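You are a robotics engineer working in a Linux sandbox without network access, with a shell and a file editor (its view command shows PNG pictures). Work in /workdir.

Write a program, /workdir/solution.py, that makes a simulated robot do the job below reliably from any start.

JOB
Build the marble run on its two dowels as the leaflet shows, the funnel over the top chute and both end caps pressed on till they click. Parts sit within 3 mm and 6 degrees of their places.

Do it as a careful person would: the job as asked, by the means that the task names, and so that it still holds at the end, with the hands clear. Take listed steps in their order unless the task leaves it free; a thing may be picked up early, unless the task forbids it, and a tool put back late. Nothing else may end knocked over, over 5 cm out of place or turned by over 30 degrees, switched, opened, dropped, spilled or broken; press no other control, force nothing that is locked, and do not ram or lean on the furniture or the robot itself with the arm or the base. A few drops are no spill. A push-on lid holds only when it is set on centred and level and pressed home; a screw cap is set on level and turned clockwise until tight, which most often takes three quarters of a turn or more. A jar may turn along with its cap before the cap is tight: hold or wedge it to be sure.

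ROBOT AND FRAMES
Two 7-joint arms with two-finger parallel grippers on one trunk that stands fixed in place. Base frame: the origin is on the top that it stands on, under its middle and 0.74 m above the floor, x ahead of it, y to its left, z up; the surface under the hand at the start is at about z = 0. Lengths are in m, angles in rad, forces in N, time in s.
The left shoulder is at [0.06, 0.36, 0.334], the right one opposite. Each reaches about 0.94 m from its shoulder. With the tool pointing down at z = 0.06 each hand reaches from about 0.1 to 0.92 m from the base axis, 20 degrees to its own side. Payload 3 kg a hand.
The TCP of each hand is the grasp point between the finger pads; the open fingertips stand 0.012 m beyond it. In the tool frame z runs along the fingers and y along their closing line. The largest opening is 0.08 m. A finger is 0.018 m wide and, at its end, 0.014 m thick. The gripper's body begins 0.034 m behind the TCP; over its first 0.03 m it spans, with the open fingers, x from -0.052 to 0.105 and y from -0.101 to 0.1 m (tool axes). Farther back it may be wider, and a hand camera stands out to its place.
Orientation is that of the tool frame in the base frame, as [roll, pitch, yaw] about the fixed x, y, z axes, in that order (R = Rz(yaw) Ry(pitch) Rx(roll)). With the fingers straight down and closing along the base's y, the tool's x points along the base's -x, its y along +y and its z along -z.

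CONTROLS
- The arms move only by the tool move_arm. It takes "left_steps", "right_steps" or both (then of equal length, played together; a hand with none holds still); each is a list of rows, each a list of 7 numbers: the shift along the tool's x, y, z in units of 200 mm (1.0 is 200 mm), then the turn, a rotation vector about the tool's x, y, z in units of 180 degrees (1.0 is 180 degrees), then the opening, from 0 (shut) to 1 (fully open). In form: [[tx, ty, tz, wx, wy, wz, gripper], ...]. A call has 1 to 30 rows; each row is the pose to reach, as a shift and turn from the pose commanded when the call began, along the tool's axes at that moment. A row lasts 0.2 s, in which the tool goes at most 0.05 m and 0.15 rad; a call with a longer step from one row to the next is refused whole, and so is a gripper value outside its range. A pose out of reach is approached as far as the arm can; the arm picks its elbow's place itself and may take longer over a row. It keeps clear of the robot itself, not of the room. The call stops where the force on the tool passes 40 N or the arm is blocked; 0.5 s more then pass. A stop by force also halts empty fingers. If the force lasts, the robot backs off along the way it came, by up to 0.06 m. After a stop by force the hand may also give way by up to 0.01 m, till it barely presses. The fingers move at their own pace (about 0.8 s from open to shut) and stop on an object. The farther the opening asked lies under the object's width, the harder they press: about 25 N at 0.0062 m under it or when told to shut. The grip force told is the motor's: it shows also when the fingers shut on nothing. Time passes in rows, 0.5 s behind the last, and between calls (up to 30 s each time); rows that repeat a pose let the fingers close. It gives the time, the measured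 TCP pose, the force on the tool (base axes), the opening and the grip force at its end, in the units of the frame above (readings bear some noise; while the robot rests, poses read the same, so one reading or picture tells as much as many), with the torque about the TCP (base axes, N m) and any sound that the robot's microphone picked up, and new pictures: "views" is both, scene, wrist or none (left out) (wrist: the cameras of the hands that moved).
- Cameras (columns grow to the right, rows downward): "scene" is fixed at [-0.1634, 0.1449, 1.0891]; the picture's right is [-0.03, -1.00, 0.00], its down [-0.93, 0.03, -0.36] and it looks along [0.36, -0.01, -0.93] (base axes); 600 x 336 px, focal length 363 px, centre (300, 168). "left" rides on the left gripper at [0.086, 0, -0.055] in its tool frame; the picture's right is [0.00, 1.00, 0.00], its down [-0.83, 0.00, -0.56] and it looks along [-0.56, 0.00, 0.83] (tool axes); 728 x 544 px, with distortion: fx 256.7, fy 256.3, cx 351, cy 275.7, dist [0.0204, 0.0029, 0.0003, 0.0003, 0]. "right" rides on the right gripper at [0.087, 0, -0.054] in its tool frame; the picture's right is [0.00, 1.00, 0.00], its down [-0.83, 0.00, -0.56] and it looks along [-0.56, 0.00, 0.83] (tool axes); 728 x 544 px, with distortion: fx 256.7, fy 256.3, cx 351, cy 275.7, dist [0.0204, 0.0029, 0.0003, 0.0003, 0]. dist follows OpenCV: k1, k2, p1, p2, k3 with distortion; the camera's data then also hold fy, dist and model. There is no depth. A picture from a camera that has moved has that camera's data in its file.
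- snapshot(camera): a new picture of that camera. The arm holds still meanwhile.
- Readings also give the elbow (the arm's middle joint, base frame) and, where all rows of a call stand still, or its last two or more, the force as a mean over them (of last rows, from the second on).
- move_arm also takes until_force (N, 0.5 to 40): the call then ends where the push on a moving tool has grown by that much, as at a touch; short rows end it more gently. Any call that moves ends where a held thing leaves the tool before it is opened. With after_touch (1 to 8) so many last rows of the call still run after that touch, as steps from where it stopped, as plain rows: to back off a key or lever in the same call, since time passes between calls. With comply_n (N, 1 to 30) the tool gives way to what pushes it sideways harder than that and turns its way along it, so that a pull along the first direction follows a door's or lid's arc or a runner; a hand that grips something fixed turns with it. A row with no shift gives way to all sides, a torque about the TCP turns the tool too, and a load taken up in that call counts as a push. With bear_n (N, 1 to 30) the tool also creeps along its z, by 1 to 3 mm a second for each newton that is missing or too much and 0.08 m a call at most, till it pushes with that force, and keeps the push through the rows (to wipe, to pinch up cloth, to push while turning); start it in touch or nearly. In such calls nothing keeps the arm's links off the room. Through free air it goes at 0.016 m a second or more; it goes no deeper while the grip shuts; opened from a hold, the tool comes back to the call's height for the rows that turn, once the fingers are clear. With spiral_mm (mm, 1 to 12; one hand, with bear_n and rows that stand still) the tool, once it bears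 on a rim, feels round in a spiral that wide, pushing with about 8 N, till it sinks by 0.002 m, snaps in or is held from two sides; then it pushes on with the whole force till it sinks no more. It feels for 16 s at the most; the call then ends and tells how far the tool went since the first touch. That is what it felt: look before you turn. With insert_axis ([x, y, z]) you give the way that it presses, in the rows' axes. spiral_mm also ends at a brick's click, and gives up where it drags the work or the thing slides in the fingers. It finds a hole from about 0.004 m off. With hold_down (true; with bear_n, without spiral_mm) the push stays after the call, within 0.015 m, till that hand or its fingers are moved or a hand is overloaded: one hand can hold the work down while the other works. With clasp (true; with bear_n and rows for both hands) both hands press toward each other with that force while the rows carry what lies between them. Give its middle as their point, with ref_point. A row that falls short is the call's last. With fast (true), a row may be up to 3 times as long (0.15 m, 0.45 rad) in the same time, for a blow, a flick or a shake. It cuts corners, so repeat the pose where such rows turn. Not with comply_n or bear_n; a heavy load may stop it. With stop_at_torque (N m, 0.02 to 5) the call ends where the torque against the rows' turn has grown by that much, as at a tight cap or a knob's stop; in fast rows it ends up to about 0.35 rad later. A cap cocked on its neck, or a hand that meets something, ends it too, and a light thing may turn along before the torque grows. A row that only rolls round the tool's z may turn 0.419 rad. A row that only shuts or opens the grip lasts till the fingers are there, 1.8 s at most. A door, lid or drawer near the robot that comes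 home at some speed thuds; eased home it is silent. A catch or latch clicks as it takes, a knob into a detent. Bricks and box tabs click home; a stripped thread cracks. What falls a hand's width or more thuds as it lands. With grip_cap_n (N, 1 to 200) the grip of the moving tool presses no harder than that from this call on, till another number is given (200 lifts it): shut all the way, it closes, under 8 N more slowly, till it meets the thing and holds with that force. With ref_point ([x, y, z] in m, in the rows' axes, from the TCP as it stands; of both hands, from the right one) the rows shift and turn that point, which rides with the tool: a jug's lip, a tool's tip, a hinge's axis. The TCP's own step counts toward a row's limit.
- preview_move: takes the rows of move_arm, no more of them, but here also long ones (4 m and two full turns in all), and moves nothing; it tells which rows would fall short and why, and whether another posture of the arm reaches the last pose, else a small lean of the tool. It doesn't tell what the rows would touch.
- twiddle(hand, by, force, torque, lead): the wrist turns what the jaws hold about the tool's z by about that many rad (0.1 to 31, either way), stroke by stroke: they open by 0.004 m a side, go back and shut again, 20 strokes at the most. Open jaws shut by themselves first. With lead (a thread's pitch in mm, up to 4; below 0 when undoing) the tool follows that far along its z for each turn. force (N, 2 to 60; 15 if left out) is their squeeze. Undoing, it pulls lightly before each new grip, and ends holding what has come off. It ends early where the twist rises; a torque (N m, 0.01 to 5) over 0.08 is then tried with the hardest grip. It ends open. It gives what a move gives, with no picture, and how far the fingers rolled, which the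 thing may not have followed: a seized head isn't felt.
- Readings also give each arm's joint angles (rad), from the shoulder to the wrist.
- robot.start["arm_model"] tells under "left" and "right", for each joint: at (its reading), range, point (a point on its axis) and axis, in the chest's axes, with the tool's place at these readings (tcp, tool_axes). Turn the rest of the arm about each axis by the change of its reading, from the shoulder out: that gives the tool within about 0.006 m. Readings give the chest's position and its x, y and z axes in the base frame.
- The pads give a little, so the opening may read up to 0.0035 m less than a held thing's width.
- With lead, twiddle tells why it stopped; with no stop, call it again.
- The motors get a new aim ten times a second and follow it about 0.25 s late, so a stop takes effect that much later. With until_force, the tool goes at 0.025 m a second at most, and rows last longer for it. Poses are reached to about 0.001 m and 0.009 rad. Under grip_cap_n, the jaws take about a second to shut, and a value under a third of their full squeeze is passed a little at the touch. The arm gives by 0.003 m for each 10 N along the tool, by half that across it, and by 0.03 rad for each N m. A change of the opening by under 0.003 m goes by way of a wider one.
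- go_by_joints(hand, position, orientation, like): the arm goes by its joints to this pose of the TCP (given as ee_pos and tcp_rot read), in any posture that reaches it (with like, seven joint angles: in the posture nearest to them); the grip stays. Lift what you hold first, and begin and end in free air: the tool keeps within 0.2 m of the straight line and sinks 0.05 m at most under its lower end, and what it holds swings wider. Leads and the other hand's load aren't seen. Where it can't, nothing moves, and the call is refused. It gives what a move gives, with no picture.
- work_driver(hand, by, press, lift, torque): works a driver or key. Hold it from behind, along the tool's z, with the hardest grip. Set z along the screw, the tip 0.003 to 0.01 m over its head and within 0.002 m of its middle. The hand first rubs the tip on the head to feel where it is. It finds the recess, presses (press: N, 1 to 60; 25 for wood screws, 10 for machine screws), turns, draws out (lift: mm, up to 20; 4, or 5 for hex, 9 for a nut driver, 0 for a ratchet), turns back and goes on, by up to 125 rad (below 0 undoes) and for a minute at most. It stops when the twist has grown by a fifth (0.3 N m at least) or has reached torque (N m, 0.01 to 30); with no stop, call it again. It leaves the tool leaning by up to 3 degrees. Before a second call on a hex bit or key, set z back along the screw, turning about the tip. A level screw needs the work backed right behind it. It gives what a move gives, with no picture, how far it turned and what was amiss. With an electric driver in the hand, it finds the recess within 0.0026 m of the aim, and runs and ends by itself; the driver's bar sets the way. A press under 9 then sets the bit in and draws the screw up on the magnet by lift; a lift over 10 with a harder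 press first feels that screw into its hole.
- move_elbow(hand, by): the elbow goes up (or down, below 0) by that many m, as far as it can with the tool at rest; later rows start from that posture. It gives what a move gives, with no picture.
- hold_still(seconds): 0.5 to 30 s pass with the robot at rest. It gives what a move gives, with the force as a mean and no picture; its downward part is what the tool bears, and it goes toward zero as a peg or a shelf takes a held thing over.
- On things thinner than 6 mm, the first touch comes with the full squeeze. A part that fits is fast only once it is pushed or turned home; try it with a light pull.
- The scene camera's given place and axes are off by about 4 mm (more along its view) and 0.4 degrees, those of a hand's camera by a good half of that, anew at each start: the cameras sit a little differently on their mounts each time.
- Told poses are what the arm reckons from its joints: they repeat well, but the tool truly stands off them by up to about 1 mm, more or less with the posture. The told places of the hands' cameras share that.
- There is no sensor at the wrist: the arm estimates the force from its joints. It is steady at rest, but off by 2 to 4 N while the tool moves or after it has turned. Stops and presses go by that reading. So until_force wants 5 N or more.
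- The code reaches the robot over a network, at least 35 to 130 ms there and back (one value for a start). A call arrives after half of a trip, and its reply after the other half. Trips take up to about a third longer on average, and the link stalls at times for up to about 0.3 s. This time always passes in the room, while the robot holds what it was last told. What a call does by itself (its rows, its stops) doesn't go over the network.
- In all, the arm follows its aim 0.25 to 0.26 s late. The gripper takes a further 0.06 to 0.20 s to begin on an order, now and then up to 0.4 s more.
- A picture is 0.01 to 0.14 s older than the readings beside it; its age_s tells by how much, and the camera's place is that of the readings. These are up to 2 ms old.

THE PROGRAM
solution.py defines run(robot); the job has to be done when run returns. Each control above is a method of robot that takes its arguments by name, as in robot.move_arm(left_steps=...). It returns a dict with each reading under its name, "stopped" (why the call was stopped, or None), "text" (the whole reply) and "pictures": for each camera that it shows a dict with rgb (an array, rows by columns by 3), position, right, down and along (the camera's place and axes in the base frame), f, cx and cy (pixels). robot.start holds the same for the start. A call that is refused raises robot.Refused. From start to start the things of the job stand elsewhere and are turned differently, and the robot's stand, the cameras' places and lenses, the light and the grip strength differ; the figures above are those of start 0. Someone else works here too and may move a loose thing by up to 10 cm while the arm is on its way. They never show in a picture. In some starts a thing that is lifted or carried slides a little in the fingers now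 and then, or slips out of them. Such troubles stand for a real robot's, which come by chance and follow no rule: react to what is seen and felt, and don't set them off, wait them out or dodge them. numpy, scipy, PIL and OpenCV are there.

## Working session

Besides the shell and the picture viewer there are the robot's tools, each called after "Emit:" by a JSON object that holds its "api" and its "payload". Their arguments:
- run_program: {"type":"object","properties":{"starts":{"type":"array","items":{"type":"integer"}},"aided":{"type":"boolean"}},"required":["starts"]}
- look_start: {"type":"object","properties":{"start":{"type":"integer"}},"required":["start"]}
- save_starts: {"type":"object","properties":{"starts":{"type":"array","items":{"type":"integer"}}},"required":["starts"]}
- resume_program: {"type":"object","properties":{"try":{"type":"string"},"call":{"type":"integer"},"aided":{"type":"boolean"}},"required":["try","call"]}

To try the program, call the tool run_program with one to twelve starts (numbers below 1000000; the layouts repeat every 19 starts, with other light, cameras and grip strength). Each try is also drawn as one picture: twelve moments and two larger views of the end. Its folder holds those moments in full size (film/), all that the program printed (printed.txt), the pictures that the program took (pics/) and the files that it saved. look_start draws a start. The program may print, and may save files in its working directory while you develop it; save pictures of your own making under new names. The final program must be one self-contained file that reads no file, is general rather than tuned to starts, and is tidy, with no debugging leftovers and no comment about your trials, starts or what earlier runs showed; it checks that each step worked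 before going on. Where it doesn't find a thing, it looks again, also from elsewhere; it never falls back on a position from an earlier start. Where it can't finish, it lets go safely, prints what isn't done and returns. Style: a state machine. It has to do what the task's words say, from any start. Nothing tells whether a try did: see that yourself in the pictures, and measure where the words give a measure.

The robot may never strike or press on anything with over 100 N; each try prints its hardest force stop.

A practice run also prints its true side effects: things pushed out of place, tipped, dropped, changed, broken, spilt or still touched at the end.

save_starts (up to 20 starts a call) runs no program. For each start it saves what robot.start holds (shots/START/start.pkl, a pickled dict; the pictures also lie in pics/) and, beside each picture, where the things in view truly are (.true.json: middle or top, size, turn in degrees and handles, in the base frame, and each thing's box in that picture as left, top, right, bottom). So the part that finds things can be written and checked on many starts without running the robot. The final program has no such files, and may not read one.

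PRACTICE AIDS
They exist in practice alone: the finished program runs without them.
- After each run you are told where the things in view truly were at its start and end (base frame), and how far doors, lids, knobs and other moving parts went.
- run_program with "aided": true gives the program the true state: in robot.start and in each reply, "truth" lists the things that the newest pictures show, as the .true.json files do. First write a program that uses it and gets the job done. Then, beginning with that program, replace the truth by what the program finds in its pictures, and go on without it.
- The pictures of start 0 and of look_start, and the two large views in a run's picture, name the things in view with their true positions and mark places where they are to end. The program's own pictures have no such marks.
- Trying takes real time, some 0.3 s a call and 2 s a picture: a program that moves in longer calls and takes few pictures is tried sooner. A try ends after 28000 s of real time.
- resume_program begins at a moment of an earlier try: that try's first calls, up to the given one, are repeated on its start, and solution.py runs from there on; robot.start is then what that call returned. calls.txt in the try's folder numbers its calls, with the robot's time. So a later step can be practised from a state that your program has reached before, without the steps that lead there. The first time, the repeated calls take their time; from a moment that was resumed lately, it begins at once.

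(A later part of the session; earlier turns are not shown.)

```bash
cd /workdir; tail -n +120 /tmp/all.txt | sed 's/marble //; s/ spacer//; s/red end //' | awk '/^---/{print; next}{printf "%s;", $0} /zzz/{print}' | sed 's/  */ /g; s/---/\n---/g'
```

```text
--- 7 [0.4195, 0.4737, 0.3489] [-3.141, -0.002, 3.142] [0.5586, 0.0432, 0.2913] [-3.142, 0.0, 3.14] [-0.0979 -0.0027 0.8908] [-0.0001, 0.0, 0.3341]
 catch cup [0.469, 0.118, 0.009] 6.0 0 ; chute rest [0.326, 0.304, 0.022] -84.0 0 ; long [0.135, -0.196, 0.009] -85.0 90 ; long [0.47, 0.006, 0.036] -11.0 0 ; chute [0.321, 0.352, 0.034] -174.0 0 ; chute [0.326, 0.304, 0.034] -174.0 0 ; chute [0.331, 0.256, 0.034] -174.0 0 ; funnel [0.248, -0.163, 0.023] -54.0 0 ; run base [0.365, 0.045, 0.123] -90.0 0 [0.28, 0.11, 0.246]; run leaflet [0.629, 0.045, 0.133] -90.0 0 ; medium [0.158, 0.061, 0.024] 130.0 0 ; cap [0.233, 0.121, 0.007] 172.0 0 ; cap [0.257, 0.017, 0.007] -177.0 0 ; short [0.185, -0.001, 0.012] 53.0 0 ; short [0.468, -0.062, 0.012] 69.0 0 ; short [0.522, -0.254, 0.012] 105.0 0 ;
--- 8 [0.4425, 0.5041, 0.2961] [-3.141, 0.0, -3.141] [0.5124, 0.0782, 0.2463] [3.142, 0.0, -3.141] [-0.0754 0.1493 1.0825] [-0.0, -0.0001, 0.3341]
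 catch cup [0.177, 0.131, 0.009] -32.0 0 ; chute rest [0.346, 0.27, 0.022] -91.0 0 ; long [0.49, -0.016, 0.036] 157.0 0 ; long [0.534, -0.242, 0.036] -4.0 0 ; chute [0.338, 0.4, 0.013] 8.0 7 ; chute [0.345, 0.222, 0.034] 179.0 0 ; chute [0.346, 0.27, 0.034] 179.0 0 ; funnel [0.136, -0.072, 0.014] -74.0 14 ; run base [0.365, 0.045, 0.123] -90.0 0 [0.28, 0.11, 0.246]; run leaflet [0.629, 0.045, 0.133] -90.0 0 ; medium [0.148, -0.212, 0.024] -123.0 0 ; cap [0.16, 0.076, 0.007] 177.0 0 ; cap [0.463, 0.127, 0.007] -6.0 0 ; short [0.205, -0.052, 0.012] -103.0 0 ; short [0.246, 0.104, 0.012] -100.0 0 ; short [0.485, -0.088, 0.012] 13.0 0 ;
--- 9 [0.4536, 0.4956, 0.3124] [3.141, 0.0, -3.142] [0.4842, 0.0346, 0.2499] [-3.141, 0.0, 3.138] [0.0324 0.1174 1.0755] [-0.0, -0.0001, 0.334]
 catch cup [0.174, 0.211, 0.009] 110.0 0 ; long [0.334, -0.213, 0.036] 28.0 0 ; long [0.431, 0.072, 0.036] 166.0 0 ; chute [0.297, 0.276, 0.034] 176.0 0 ; chute [0.3, 0.324, 0.034] 176.0 0 ; chute [0.307, 0.433, 0.013] 173.0 7 ; funnel [0.228, -0.131, 0.023] -168.0 0 ; run base [0.315, 0.095, 0.123] -90.0 0 [0.28, 0.11, 0.246]; run leaflet [0.579, 0.095, 0.133] -90.0 0 ; medium [0.236, -0.215, 0.024] 132.0 0 ; cap [0.158, 0.131, 0.007] -22.0 0 ; cap [0.171, 0.058, 0.007] 137.0 0 ; short [0.108, -0.084, 0.012] 168.0 0 ; short [0.227, -0.012, 0.012] 146.0 0 ; short [0.44, 0.01, 0.012] 119.0 0 ; rack [0.315, -0.127, 0.015] -93.0 0 ;
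--- 10 [0.391, 0.4735, 0.2531] [3.141, 0.0, -3.141] [0.4845, -0.0302, 0.3387] [-3.14, -0.002, 3.141] [-0.0314 0.1188 0.9884] [-0.0001, 0.0001, 0.3341]
 catch cup [0.488, -0.074, 0.009] 156.0 0 ; chute rest [0.369, 0.278, 0.022] -87.0 0 ; long [0.265, -0.034, 0.036] 47.0 0 ; long [0.48, -0.001, 0.036] 70.0 0 ; chute [0.369, 0.278, 0.034] -177.0 0 ; chute [0.371, 0.23, 0.034] -177.0 0 ; chute [0.379, 0.402, 0.013] 163.0 7 ; funnel [0.154, -0.207, 0.014] 125.0 14 ; run base [0.365, 0.045, 0.123] -90.0 0 [0.28, 0.11, 0.246]; run leaflet [0.629, 0.045, 0.133] -90.0 0 ; medium [0.147, -0.087, 0.024] 22.0 0 ; cap [0.119, 0.04, 0.007] 133.0 0 ; cap [0.166, 0.137, 0.007] -16.0 0 ; short [0.228, 0.019, 0.012] 83.0 0 ; short [0.292, -0.126, 0.016] -78.0 0 ; short [0.426, -0.26, 0.012] 95.0 0 ;
--- 11 [0.069, 0.7798, 0.2694] [3.14, 0.0, -3.141] [0.6104, 0.0418, 0.2949] [3.142, 0.0, 3.142] [0.1139 0.074 1.0385] [0.0, -0.0, 0.3341]
 catch cup [0.479, 0.39, 0.009] -32.0 0 ; long rail [0.365, -0.043, 0.027] 0.0 0 ; long rail [0.365, -0.009, 0.027] 0.0 0 ; long [0.195, 0.291, 0.036] -90.0 0 ; long [0.22, 0.19, 0.036] -48.0 0 ; chute [0.244, 0.578, 0.034] 165.0 0 ; chute [0.274, 0.616, 0.034] 164.0 0 ; chute [0.287, 0.662, 0.034] 164.0 0 ; funnel [0.183, 0.064, 0.023] 28.0 0 ; run leaflet [0.629, 0.345, 0.133] -90.0 0 ; medium [0.473, 0.149, 0.024] -165.0 0 ; cap [0.479, 0.451, 0.007] -48.0 0 ; cap [0.48, 0.195, 0.007] 98.0 0 ; short [0.245, 0.408, 0.012] -138.0 0 ; short [0.254, 0.295, 0.012] 32.0 0 ; short [0.461, 0.271, 0.012] 110.0 0 ;
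--- 12 [0.4941, 0.455, 0.2678] [-3.141, -0.002, 3.14] [0.558, 0.0443, 0.3465] [3.141, 0.0, -3.142] [0.0902 0.1596 1.0832] [-0.0001, 0.0001, 0.3341]
 catch cup [0.123, 0.021, 0.009] 95.0 0 ; chute rest [0.368, 0.283, 0.022] -87.0 0 ; long [0.113, -0.135, 0.036] 162.0 0 ; long [0.269, -0.243, 0.04] 44.0 0 ; chute [0.366, 0.331, 0.034] -177.0 0 ; chute [0.368, 0.283, 0.034] -177.0 0 ; chute [0.371, 0.235, 0.034] -177.0 0 ; funnel [0.453, -0.164, 0.021] 8.0 6 ; run base [0.365, 0.045, 0.123] -90.0 0 [0.28, 0.11, 0.246]; run leaflet [0.624, 0.058, 0.133] -89.0 0 ; medium [0.488, -0.012, 0.024] -8.0 0 ; cap [0.24, -0.095, 0.007] 98.0 0 ; cap [0.252, 0.116, 0.007] 34.0 0 ; short [0.177, -0.035, 0.012] 120.0 0 ; short [0.239, -0.025, 0.012] 57.0 0 ; short [0.243, 0.018, 0.012] -155.0 0 ;
--- 13 [0.4652, 0.4848, 0.2488] [-3.141, 0.002, 3.138] [0.5528, 0.0883, 0.2789] [-3.141, 0.0, -3.142] [-0.099 0.0704 1.0431] [-0.0, -0.0001, 0.3341]
 catch cup [0.117, 0.013, 0.009] 143.0 0 ; chute rest [0.337, 0.315, 0.022] -74.0 0 ; long [0.276, -0.138, 0.04] 68.0 0 ; long [0.372, -0.265, 0.036] -71.0 0 ; chute [0.323, 0.361, 0.034] -164.0 0 ; chute [0.337, 0.315, 0.034] -164.0 0 ; chute [0.351, 0.269, 0.034] -164.0 0 ; funnel [0.3, -0.228, 0.016] 57.0 8 ; run base [0.365, 0.045, 0.123] -90.0 0 [0.28, 0.11, 0.246]; run leaflet [0.625, 0.057, 0.133] -90.0 0 ; medium [0.461, 0.114, 0.024] 137.0 0 ; cap [0.22, 0.035, 0.007] 45.0 0 ; cap [0.22, 0.137, 0.007] 31.0 0 ; short [0.273, 0.022, 0.012] 38.0 0 ; short [0.468, -0.088, 0.012] -54.0 0 ; short [0.478, 0.003, 0.012] 72.0 0 ;
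--- 14 [0.3639, 0.3991, 0.2692] [3.142, 0.0, 3.142] [0.5249, 0.0222, 0.3533] [3.141, 0.0, 3.141] [0.0175 0.1376 1.0962] [-0.0001, -0.0001, 0.3339]
 catch cup [0.18, 0.108, 0.009] 71.0 0 ; chute rest [0.326, 0.249, 0.022] -102.0 0 ; long [0.481, -0.159, 0.036] -143.0 0 ; long [0.583, -0.296, 0.036] -29.0 0 ; chute [0.316, 0.202, 0.034] 168.0 0 ; chute [0.326, 0.249, 0.034] 168.0 0 ; chute [0.335, 0.296, 0.034] 168.0 0 ; funnel [0.286, -0.241, 0.023] -50.0 0 ; run base [0.365, -0.005, 0.123] -90.0 0 [0.28, 0.11, 0.246]; run leaflet [0.629, -0.005, 0.133] -90.0 0 ; medium [0.45, -0.024, 0.024] -80.0 0 ; cap [0.132, 0.031, 0.007] 169.0 0 ; cap [0.257, -0.043, 0.007] 150.0 0 ; short [0.129, -0.123, 0.012] 135.0 0 ; short [0.193, -0.105, 0.012] 66.0 0 ; short [0.47, -0.076, 0.012] 74.0 0 ;
--- 15 [0.4494, 0.4905, 0.3541] [-3.141, 0.0, -3.14] [0.5496, 0.107, 0.2904] [3.141, 0.0, 3.141] [-0.1794 0.1961 1.374 ] [0.0003, 0.0, 0.334]
 catch cup [0.191, 0.093, 0.009] -117.0 0 ; chute rest [0.302, 0.322, 0.022] -95.0 0 ; long [0.43, -0.268, 0.036] 3.0 0 ; long [0.495, -0.002, 0.036] 4.0 0 ; chute [0.297, 0.275, 0.034] 175.0 0 ; chute [0.302, 0.322, 0.034] 175.0 0 ; chute [0.306, 0.37, 0.034] 175.0 0 ; funnel [0.148, -0.195, 0.014] 55.0 14 ; run base [0.365, 0.045, 0.123] -90.0 0 [0.28, 0.11, 0.246]; run leaflet [0.629, 0.045, 0.133] -90.0 0 ; medium [0.322, -0.235, 0.028] -125.0 0 ; cap [0.127, 0.072, 0.007] -73.0 0 ; cap [0.162, -0.079, 0.007] 89.0 0 ; short [0.225, -0.019, 0.012] -102.0 0 ; short [0.465, 0.118, 0.012] 21.0 0 ; short [0.494, -0.068, 0.012] -41.0 0 ;
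--- 16 [0.1923, 0.7587, 0.2551] [3.142, 0.0, 3.141] [0.5821, 0.0501, 0.3353] [3.141, -0.002, -3.14] [0.0909 0.2315 1.1128] [-0.0001, 0.0, 0.3339]
 catch cup [0.247, 0.384, 0.009] -170.0 0 ; chute rest [0.252, 0.514, 0.022] -84.0 0 ; long [0.468, 0.297, 0.036] 167.0 0 ; long [0.47, 0.17, 0.036] -75.0 0 ; chute [0.252, 0.514, 0.034] -174.0 0 ; chute [0.257, 0.466, 0.034] -174.0 0 ; chute [0.26, 0.613, 0.013] -3.0 7 ; funnel [0.249, 0.114, 0.014] -11.0 14 ; run leaflet [0.629, 0.245, 0.133] -90.0 0 ; medium [0.589, -0.018, 0.024] -157.0 0 ; cap [0.206, 0.189, 0.007] 23.0 0 ; cap [0.252, 0.265, 0.007] 2.0 0 ; short [0.141, -0.032, 0.012] 36.0 0 ; short [0.293, -0.011, 0.016] 36.0 0 ; short [0.472, 0.342, 0.012] 28.0 0 ; rack [0.365, 0.015, 0.015] -90.0 0 ;
--- 17 [0.4074, 0.534, 0.2747] [3.14, 0.0, 3.14] [0.5506, 0.0523, 0.338] [-3.141, 0.0, -3.14] [0.0109 0.0386 1.0348] [0.0, -0.0002, 0.3339]
 catch cup [0.489, 0.106, 0.009] -9.0 0 ; chute rest [0.329, 0.316, 0.022] -86.0 0 ; long [0.267, 0.132, 0.036] 115.0 0 ; long [0.507, -0.246, 0.036] 8.0 0 ; chute [0.326, 0.364, 0.034] -176.0 0 ; chute [0.329, 0.316, 0.034] -176.0 0 ; chute [0.333, 0.268, 0.034] -176.0 0 ; funnel [0.219, -0.031, 0.014] -80.0 14 ; run base [0.365, 0.045, 0.123] -90.0 0 [0.28, 0.11, 0.246]; run leaflet [0.626, 0.045, 0.133] -90.0 0 ; medium [0.46, 0.057, 0.024] -177.0 0 ; cap [0.275, -0.111, 0.007] 1.0 0 ; cap [0.468, 0.001, 0.007] -46.0 0 ; short [0.195, -0.226, 0.016] -21.0 0 ; short [0.289, -0.221, 0.016] 30.0 0 ; short [0.458, -0.076, 0.012] -157.0 0 ;
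--- 18 [0.4239, 0.5204, 0.2864] [-3.141, -0.002, 3.14] [0.4763, 0.0923, 0.2624] [3.142, 0.0, 3.142] [-0.097 0.0104 0.8921] [0.0, -0.0001, 0.3339]
 catch cup [0.273, 0.184, 0.009] 80.0 0 ; chute rest [0.375, 0.316, 0.022] -80.0 0 ; long [0.232, -0.252, 0.036] 158.0 0 ; long [0.394, -0.118, 0.036] 86.0 0 ; chute [0.192, 0.162, 0.013] 89.0 7 ; chute [0.283, 0.401, 0.015] 168.0 5 ; chute [0.375, 0.316, 0.034] -170.0 0 ; funnel [0.25, -0.172, 0.018] -77.0 14 ; run base [0.365, 0.045, 0.123] -90.0 0 [0.28, 0.11, 0.246]; run leaflet [0.629, 0.045, 0.133] -90.0 0 ; medium [0.551, -0.218, 0.024] -132.0 0 ; cap [0.252, 0.094, 0.007] -124.0 0 ; cap [0.267, -0.007, 0.007] 165.0 0 ; short [0.324, -0.184, 0.016] 126.0 0 ; short [0.415, -0.269, 0.012] 122.0 0 ; short [0.482, 0.02, 0.012] -145.0 0 ;
```

Emit:
{"api": "look_start", "payload": {"start": 3}}

```text
time_s: 0.0
left_ee_pos: [0.3602, 0.4551, 0.2855]
left_tcp_rot: [3.141, 0.0, 3.142]
left_force: [0.0, 0.0, 0.0]
left_moment: [0.0, 0.0, 0.0]
left_gripper_width: 0.0799
left_gripper_force: 0.1
left_joint angles: [0.068, -0.749, -0.38, 2.831, -0.298, 1.044, -0.065]
left_elbow: [-0.0968, 0.4007, 0.618]
right_ee_pos: [0.5545, 0.0766, 0.3255]
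right_tcp_rot: [3.142, 0.0, -3.141]
right_force: [0.0, 0.0, 0.0]
right_moment: [0.0, 0.0, 0.0]
right_gripper_width: 0.0799
right_gripper_force: 0.0
right_joint angles: [0.658, 0.349, 0.077, 1.616, -0.028, 1.178, 0.74]
right_elbow: [0.203, -0.242, 0.6027]
chest position: [0.0001, -0.0, 0.3341]
chest axes: [[1.0, 0.0004, 0.0], [-0.0004, 1.0, 0.0], [0.0, 0.0, 1.0]]
pictures: runs/002_start3/pics/000_scene.png, runs/002_start3/pics/000_right.png, runs/002_start3/pics/000_left.png
```

View /workdir/runs/002_start3/pics/000_scene.png

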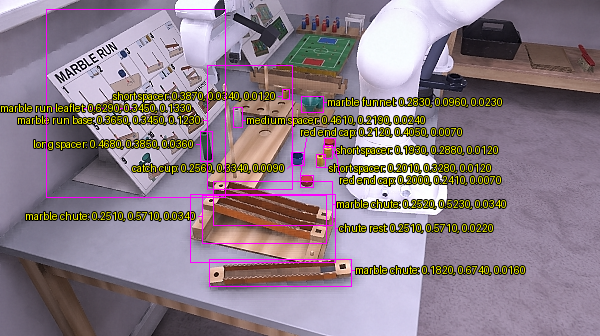

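```bash
cd /workdir; python3 -c "
import cv2, numpy as np
im=cv2.imread('shots/3/pics/000_scene.png')
cv2.imwrite('/tmp/a.png',cv2.resize(im[:,:460],None,fx=3.5,fy=3.5,interpolation=cv2.INTER_CUBIC))
"
```

```text
(no output)
```

View /tmp/a.png

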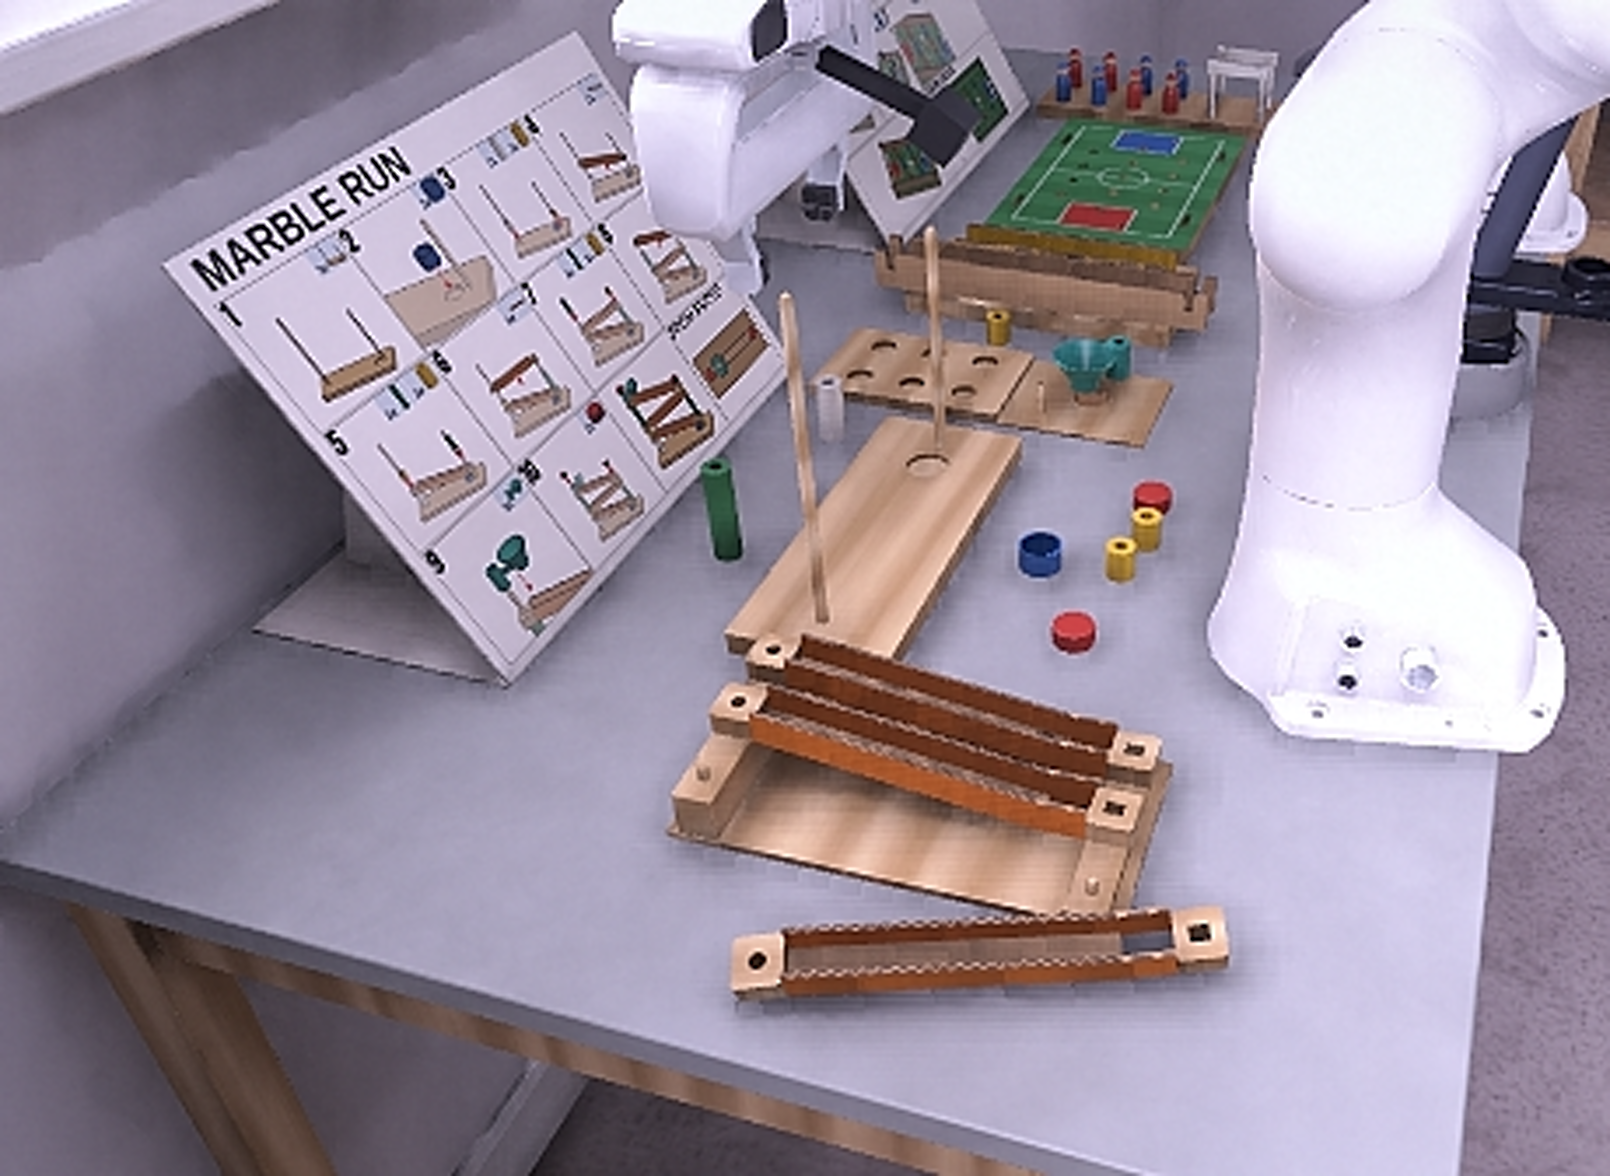

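```bash
mkdir -p /workdir/dev && cd /workdir && cat > dev/mini.py <<'EOF'
import numpy as np, pickle, time
from scipy.spatial.transform import Rotation as Rot

def down(yaw_deg=180., pitch_deg=0.):
    """tool x heading yaw; pitch>0 leans the fingers away from the camera side."""
    a=np.radians(yaw_deg)
    x=np.array([np.cos(a),np.sin(a),0]); z=np.array([0,0,-1.]); R=np.c_[x,np.cross(z,x),z]
    return R@Rot.from_rotvec([0,-np.radians(pitch_deg),0]).as_matrix()

class Bot:
    def __init__(s,robot):
        s.r=robot; s.last=robot.start; s.grip={h:min(1,robot.start[h+'_gripper_width']/0.08+0.01) for h in('left','right')}; s.n=0
    def pose(s,h):
        return np.array(s.last[h+'_ee_pos']), Rot.from_euler('xyz',s.last[h+'_tcp_rot']).as_matrix()
    def go(s,h,p=None,R=None,g=None,step=0.045,views='none',**kw):
        while True:
            p0,R0=s.pose(h)
            p1=p0 if p is None else np.array(p,float); R1=R0 if R is None else R
            if g is not None: s.grip[h]=g
            d=R0.T@(p1-p0); w=Rot.from_matrix(R0.T@R1).as_rotvec()
            n=int(max(1,np.ceil(np.linalg.norm(d)/step),np.ceil(np.linalg.norm(w)/0.14)))
            rows=[[*map(float,d*k/n/0.2),*map(float,w*k/n/np.pi),float(s.grip[h])] for k in range(1,min(n,30)+1)]
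            s.last=s.r.move_arm(**{h+'_steps':rows},views=views,**kw)
            if n<=30 or s.last['stopped']: break
        p2,R2=s.pose(h)
        print('go',h,np.round(p1,4),'err',np.round((p2-p1)*1000,1),np.round(Rot.from_matrix(R2@R1.T).as_rotvec()*1000,1),'F',s.last[h+'_force'],'w',s.last[h+'_gripper_width'],s.last['stopped'],s.last[h+'_joint angles'],s.last['time_s'])
        return s.last
    def snap(s,cam,name):
        r=s.r.snapshot(camera=cam)
        pickle.dump(r,open(f'{name}.pkl','wb'))
        return r
EOF
cat dev/mini.py > solution.py; cat >> solution.py <<'EOF'

def run(robot):
    import os
    print(os.getcwd(), os.listdir('.'))
    b=Bot(robot)
    print(robot.start.get('truth'))
    t=time.time()
    k=0
    for (x,z,pitch) in [(0.62,0.27,15),(0.575,0.195,12),(0.535,0.11,5)]:
        ys=[-0.01,0.2] if k%4==0 else [0.2,-0.01]
        for y in ys:
            r=b.go('right',[x,y,z],down(180,pitch))
            s=b.snap('right',f'leaf{k}'); k+=1
    print(r['text']); print(r.keys()); print(s['text']); print(s.keys())
    b.go('right',[0.53,0.095,0.33],down(180,0))
    b.go('right',[0.36,0.095,0.30],down(180,0)); b.snap('right','base0')
    b.go('right',[0.30,-0.16,0.30],down(180,0))
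    b.go('right',[0.27,-0.16,0.09],down(180,0)); b.snap('right','fun0')
    b.go('right',[0.25,-0.16,0.07],down(217,0)); b.snap('right','fun1')
    b.go('right',[0.38,-0.14,0.09],down(180,0)); b.snap('right','rack0')
    b.go('left',[0.40,0.42,0.15],down(180,0)); b.snap('left','ch0')
    b.go('left',[0.41,0.47,0.08],down(90,0)); b.snap('left','ch1')
    b.go('left',[0.37,0.34,0.08],down(97,0)); b.snap('left','ch2')
    b.snap('scene','sc')
    print(time.time()-t)
EOF
```

```text
(no output)
```

Emit:
{"api": "run_program", "payload": {"starts": [0], "aided": true}}

```text
start 0: the program ran to its end; ended at 29 s after 29 calls; force stops 0; side effects: none; picture: runs/003_start0/film.png
truly, at the start (base frame, m): catch cup middle [0.094, -0.013, 0.009], turned 116.0 degrees; short spacer middle [0.266, -0.015, 0.012], turned -46.0 degrees; medium spacer middle [0.196, 0.07, 0.024], turned 163.0 degrees; marble chute middle [0.412, 0.471, 0.013], turned -12.0 degrees; short spacer middle [0.502, -0.029, 0.012], turned 147.0 degrees; long spacer middle [0.598, -0.151, 0.036], turned -106.0 degrees; marble chute middle [0.369, 0.334, 0.034], turned -173.0 degrees; short spacer middle [0.224, 0.147, 0.012], turned 57.0 degrees; long spacer middle [0.587, -0.21, 0.036], turned -59.0 degrees; marble chute middle [0.375, 0.287, 0.034], turned -173.0 degrees; marble funnel middle [0.246, -0.156, 0.018], turned -53.0 degrees; red end cap middle [0.477, 0.12, 0.007], turned 174.0 degrees; red end cap middle [0.467, 0.05, 0.007], turned 144.0 degrees; marble run leaflet middle [0.629, 0.095, 0.133], turned -90.0 degrees; chute rest middle [0.369, 0.334, 0.022], turned -83.0 degrees; marble run base middle [0.365, 0.095, 0.123], turned -90.0 degrees
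truly, at the end (base frame, m): catch cup middle [0.094, -0.013, 0.009], turned 116.0 degrees; short spacer middle [0.266, -0.015, 0.012], turned -46.0 degrees; medium spacer middle [0.196, 0.07, 0.024], turned 163.0 degrees; marble chute middle [0.412, 0.471, 0.013], turned -12.0 degrees; short spacer middle [0.502, -0.029, 0.012], turned 147.0 degrees; long spacer middle [0.598, -0.151, 0.036], turned -106.0 degrees; marble chute middle [0.369, 0.334, 0.034], turned -173.0 degrees; short spacer middle [0.224, 0.147, 0.012], turned 57.0 degrees; long spacer middle [0.587, -0.21, 0.036], turned -59.0 degrees; marble chute middle [0.375, 0.287, 0.034], turned -173.0 degrees; marble funnel middle [0.246, -0.156, 0.018], turned -53.0 degrees; red end cap middle [0.477, 0.12, 0.007], turned 174.0 degrees; red end cap middle [0.467, 0.05, 0.007], turned 144.0 degrees; chute rest middle [0.369, 0.334, 0.022], turned -83.0 degrees; spacer rack middle [0.365, -0.135, 0.015], turned -90.0 degrees; long rail middle [0.365, -0.259, 0.027], turned 0.0 degrees
: 0.08
left_gripper_force: 0.1
left_joint angles: [-0.456, -0.592, 0.058, 2.759, 0.038, 0.974, -0.433]
left_elbow: [-0.035, 0.3081, 0.6419]
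right_ee_pos: [0.5335, 0.1992, 0.1104]
right_tcp_rot: [3.138, 0.086, -3.137]
right_force: [0.4, 0.3, -0.7]
right_moment: [-0.18, 0.09, 0.06]
right_gripper_width: 0.08
right_gripper_force: 0.0
right_joint angles: [0.806, 0.808, 0.091, 1.457, -0.175, 0.829, 0.977]
right_elbow: [0.2522, -0.1489, 0.493]
right joints allow a turn about the tool's z of: [1.571, -4.887]
chest position: [-0.0, -0.0001, 0.3341]
chest axes: [[1.0, 0.0, 0.0], [0.0, 1.0, 0.0], [0.0, 0.0, 1.0]]
dict_keys(['stopped', 'text', 'time_s', 'left_ee_pos', 'left_tcp_rot', 'left_force', 'left_moment', 'left_gripper_width', 'left_gripper_force', 'left_joint angles', 'left_elbow', 'right_ee_pos', 'right_tcp_rot', 'right_force', 'right_moment', 'right_gripper_width', 'right_gripper_force', 'right_joint angles', 'right_elbow', "right joints allow a turn about the tool's z of", 'chest position', 'chest axes', 'truth', 'pictures'])
taken
dict_keys(['stopped', 'text', 'taken', 'truth', 'pictures'])
go right [0.53  0.095 0.33 ] err [-0.1  2.1  0.2] [-6.6 -2.  -5.6] F [1.2, -0.8, -1.6] w 0.08 None [0.661, 0.337, 0.131, 1.621, -0.054, 1.19, 0.81] 13.5
go right [0.36  0.095 0.3  ] err [-0.4 -0.9  0.1] [ 1.6 -4.  -0.6] F [1.2, -1.0, -1.1] w 0.08 None [0.756, 0.021, 0.234, 2.129, -0.007, 0.988, 0.993] 15.0
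go right [ 0.3  -0.16  0.3 ] err [ 0.6  0.1 -0.2] [5.6 3.  1.6] F [0.3, 0.2, -1.0] w 0.08 None [0.668, -0.733, 0.021, 2.819, 0.023, 1.054, 0.67] 16.8
go right [ 0.27 -0.16  0.09] err [ 0.3 -1.   0.5] [-0.6  4.   1.6] F [0.3, -0.7, -0.5] w 0.08 None [0.014, -0.161, 0.925, 3.033, 0.564, 0.244, 0.38] 19.2
go right [ 0.25 -0.16  0.07] err [-0.3 -0.1 -0.1] [-2.5 -4.4 -0.2] F [1.5, 1.4, 2.3] w 0.08 None [-0.527, -0.115, 1.6, 3.033, 0.813, 0.152, -0.38] 20.9
go right [ 0.38 -0.14  0.09] err [ 0.7  0.5 -1.2] [-3.6  9.  -5.6] F [-0.1, -0.2, -0.6] w 0.08 None [-1.173, -0.374, 1.948, 2.688, 0.86, 0.471, -0.003] 22.8
go left [0.4  0.42 0.15] err [-0.2 -0.1  0.2] [ 1.6  3.  -0.6] F [-0.9, 0.1, -0.4] w 0.08 None [-0.351, -0.236, 0.202, 2.894, 0.098, 0.483, -0.241] 24.2
go left [0.41 0.47 0.08] err [ 0.1  0.2 -0.5] [-2.  -1.6 -6.8] F [2.2, 0.8, -4.5] w 0.08 None [-0.333, 0.091, 0.026, 2.82, 0.0, 0.229, -1.883] 27.2
go left [0.37 0.34 0.08] err [ 0.6 -0.6  0.4] [ 1.9  0.7 10. ] F [1.6, 0.9, -4.9] w 0.08 None [-0.117, -0.019, 0.188, 2.988, 0.012, 0.173, -1.379] 28.7
27.76279640197754
```

```bash
cd /workdir/runs/003_start0; ls . pics film; head -c 600 printed.txt; echo; grep ^go printed.txt | head -8; cat calls.txt | cut -c1-200 | head -8; python3 -c "
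import pickle,cv2,numpy as np
for k in range(6):
    d=pickle.load(open(f'leaf{k}.pkl','rb'))
    im=d['pictures']['right']['rgb'][::-1,::-1,::-1]
    cv2.imwrite(f'/tmp/leaf{k}.png',cv2.resize(im,None,fx=2,fy=2,interpolation=cv2.INTER_CUBIC))
print(d['truth'][:2])
"
```

```text
.:
base0.pkl
calls.txt
ch0.pkl
ch1.pkl
ch2.pkl
film
film.png
fun0.pkl
fun1.pkl
leaf0.pkl
leaf1.pkl
leaf2.pkl
leaf3.pkl
leaf4.pkl
leaf5.pkl
pics
printed.txt
rack0.pkl
sc.pkl
solution.py

film:
00_0s.png
01_6s.png
02_6s.png
03_13s.png
04_13s.png
05_19s.png
06_19s.png
07_24s.png
08_24s.png
09_29s.png
10_29s.png
11_29s.png

pics:
000_left.json
000_left.png
000_right.json
000_right.png
000_scene.json
000_scene.png
002_right.json
002_right.png
004_right.json
004_right.png
006_right.json
006_right.png
009_right.json
009_right.png
011_right.json
011_right.png
013_right.json
013_right.png
017_right.json
017_right.png
021_right.json
021_right.png
023_right.json
023_right.png
025_right.json
025_right.png
028_left.json
028_left.png
030_left.json
030_left.png
032_left.json
032_left.png
033_scene.json
033_scene.png
/workdir/runs/003_start0 ['.link', 'solution.py', 'printed.txt', 'pics']
[{'name': 'catch cup', 'centre': [0.094, -0.013, 0.009], 'size': [0.03, 0.03, 0.018], 'yaw': 116.0, 'tilt': 0, 'foot_top_z': [0.0, 0.018]}, {'name': 'short spacer', 'centre': [0.266, -0.015, 0.012], 'size': [0.02, 0.02, 0.024], 'yaw': -46.0, 'tilt': 0, 'foot_top_z': [0.0, 0.024]}, {'name': 'medium spacer', 'centre': [0.196, 0.07, 0.024], 'size': [0.02, 0.02, 0.048], 'yaw': 163.0, 'tilt': 0, 'foot_top_z': [0.0, 0.048]}, {'name': 'marble chute', 'centre': [0.412, 0.471, 0.013], 'size': [0.246, 0.028, 0.044], 'yaw': -12.0, '
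go right [ 0.62 -0.01  0.27] err [-0.4  0.3  0.5] [0.6 3.8 3.7] F [-0.2, 0.9, 0.6] w 0.08 None [0.581, 0.297, 0.002, 1.902, -0.209, 0.737, 0.721] 1.4
go right [0.62 0.2  0.27] err [ 1.3 -0.4  0.1] [-4.4 -3.2 -1.6] F [1.0, 0.9, 0.3] w 0.08 None [0.798, 0.771, 0.04, 1.129, -0.257, 1.075, 0.929] 3.0
go right [0.575 0.2   0.195] err [0.2 0.7 0.5] [ 8.4 -5.6 -3.8] F [1.4, 0.7, 1.0] w 0.08 None [0.813, 0.733, 0.058, 1.379, -0.25, 0.895, 0.998] 4.1
go right [ 0.575 -0.01   0.195] err [ 0.9  0.5 -0.5] [-3.5  7.4 -0.1] F [-0.4, -0.7, -1.0] w 0.08 None [0.588, 0.328, 0.024, 2.054, -0.223, 0.607, 0.785] 6.5
go right [ 0.535 -0.01   0.11 ] err [ 0.4 -1.   0. ] [-0.4 -3.7 -1.6] F [-0.3, -0.1, -0.6] w 0.08 None [0.572, 0.435, 0.063, 2.126, -0.164, 0.515, 0.771] 8.5
go right [0.535 0.2   0.11 ] err [-1.5 -0.8  0.4] [3.6 1.3 4.9] F [0.4, 0.3, -0.7] w 0.08 None [0.806, 0.808, 0.091, 1.457, -0.175, 0.829, 0.977] 10.9
go right [0.53  0.095 0.33 ] err [-0.1  2.1  0.2] [-6.6 -2.  -5.6] F [1.2, -0.8, -1.6] w 0.08 None [0.661, 0.337, 0.131, 1.621, -0.054, 1.19, 0.81] 13.5
go right [0.36  0.095 0.3  ] err [-0.4 -0.9  0.1] [ 1.6 -4.  -0.6] F [1.2, -1.0, -1.1] w 0.08 None [0.756, 0.021, 0.234, 2.129, -0.007, 0.988, 0.993] 15.0
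1 1.4 s move_arm
2 1.4 s snapshot
3 3.0 s move_arm
4 3.1 s snapshot
5 4.1 s move_arm
6 4.2 s snapshot
7 6.5 s move_arm
8 6.5 s snapshot
[{'name': 'catch cup', 'centre': [0.094, -0.013, 0.009], 'size': [0.03, 0.03, 0.018], 'yaw': 116.0, 'tilt': 0, 'foot_top_z': [0.0, 0.018]}, {'name': 'short spacer', 'centre': [0.266, -0.015, 0.012], 'size': [0.02, 0.02, 0.024], 'yaw': -46.0, 'tilt': 0, 'foot_top_z': [0.0, 0.024]}]
```

View /tmp/leaf1.png

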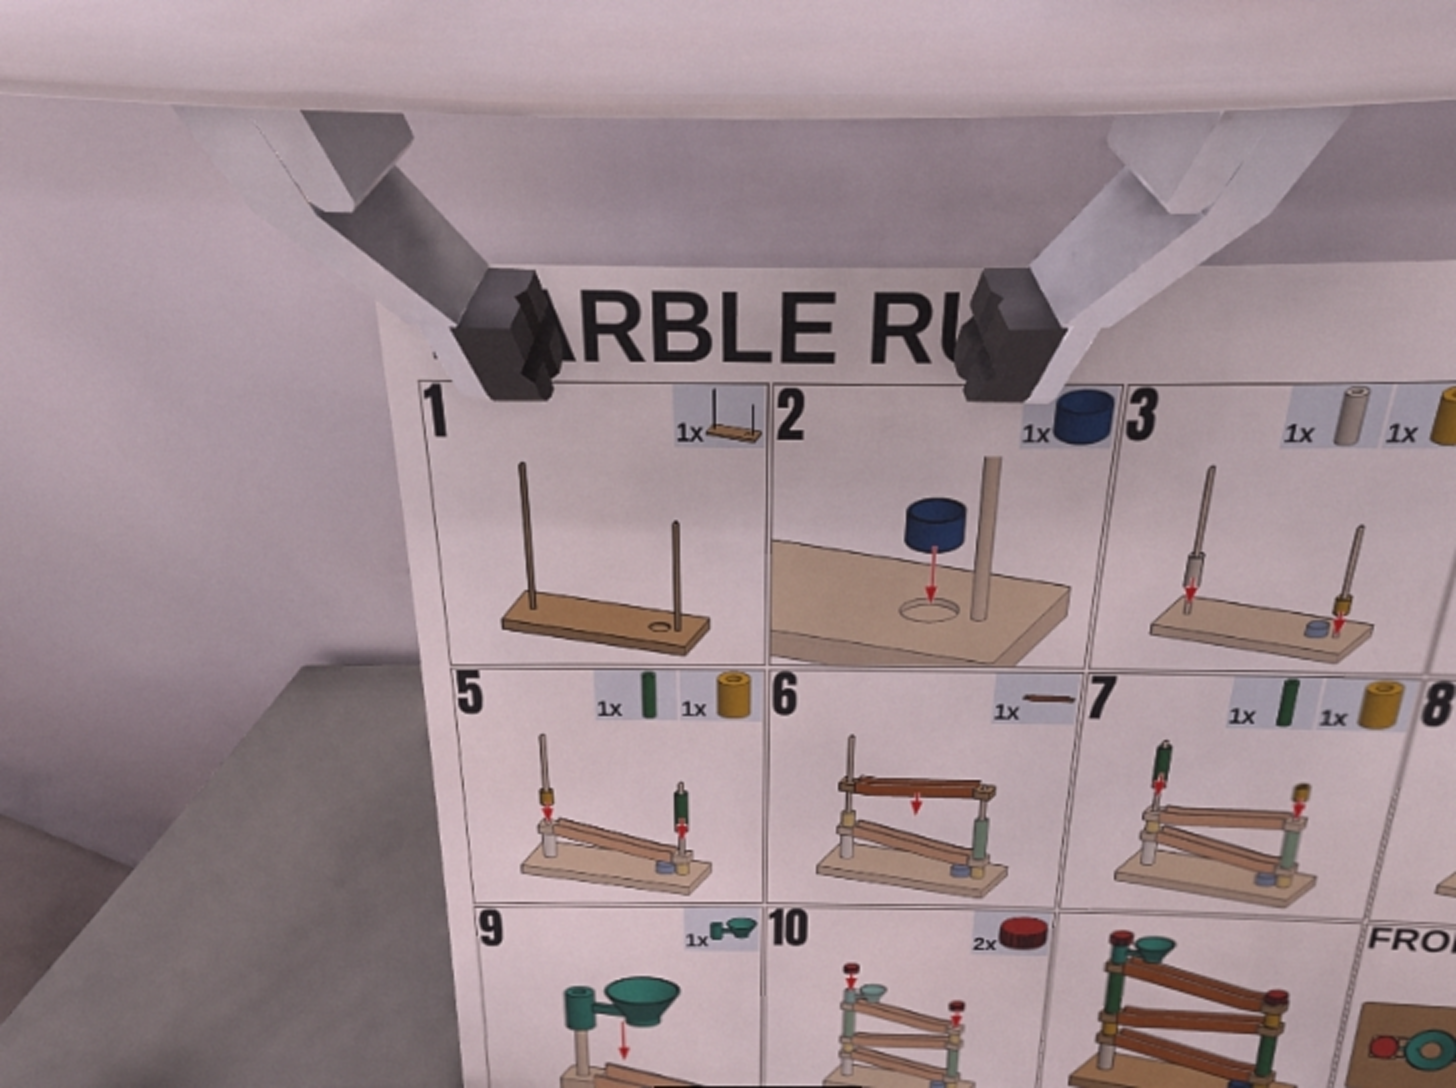

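View /tmp/leaf0.png

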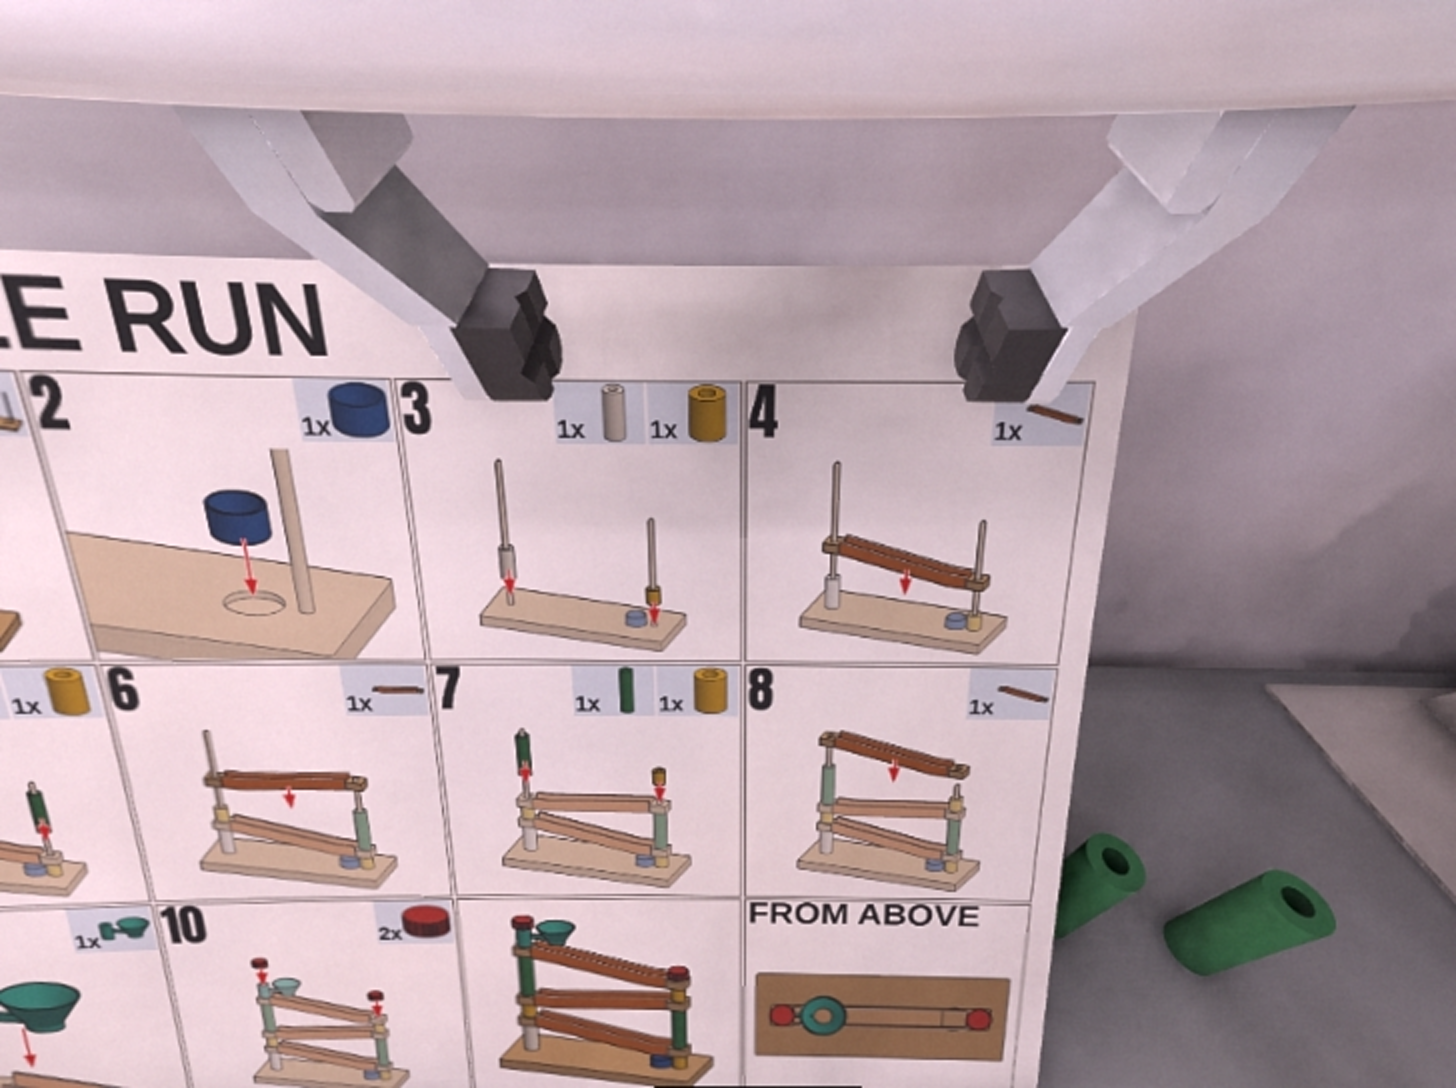

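```bash
cd /workdir/runs/003_start0; python3 -c "
import pickle,cv2,numpy as np
def L(n,c): return pickle.load(open(n+'.pkl','rb'))['pictures'][c]['rgb'][::-1,::-1,::-1]
cv2.imwrite('/tmp/a.png',np.vstack([np.hstack([L('base0','right'),L('fun0','right')]),np.hstack([L('fun1','right'),L('rack0','right')])]))
cv2.imwrite('/tmp/b.png',np.vstack([np.hstack([L('ch0','left'),L('ch1','left')]),np.hstack([L('ch2','left'),L('leaf5','right')])]))
"
```

```text
(no output)
```

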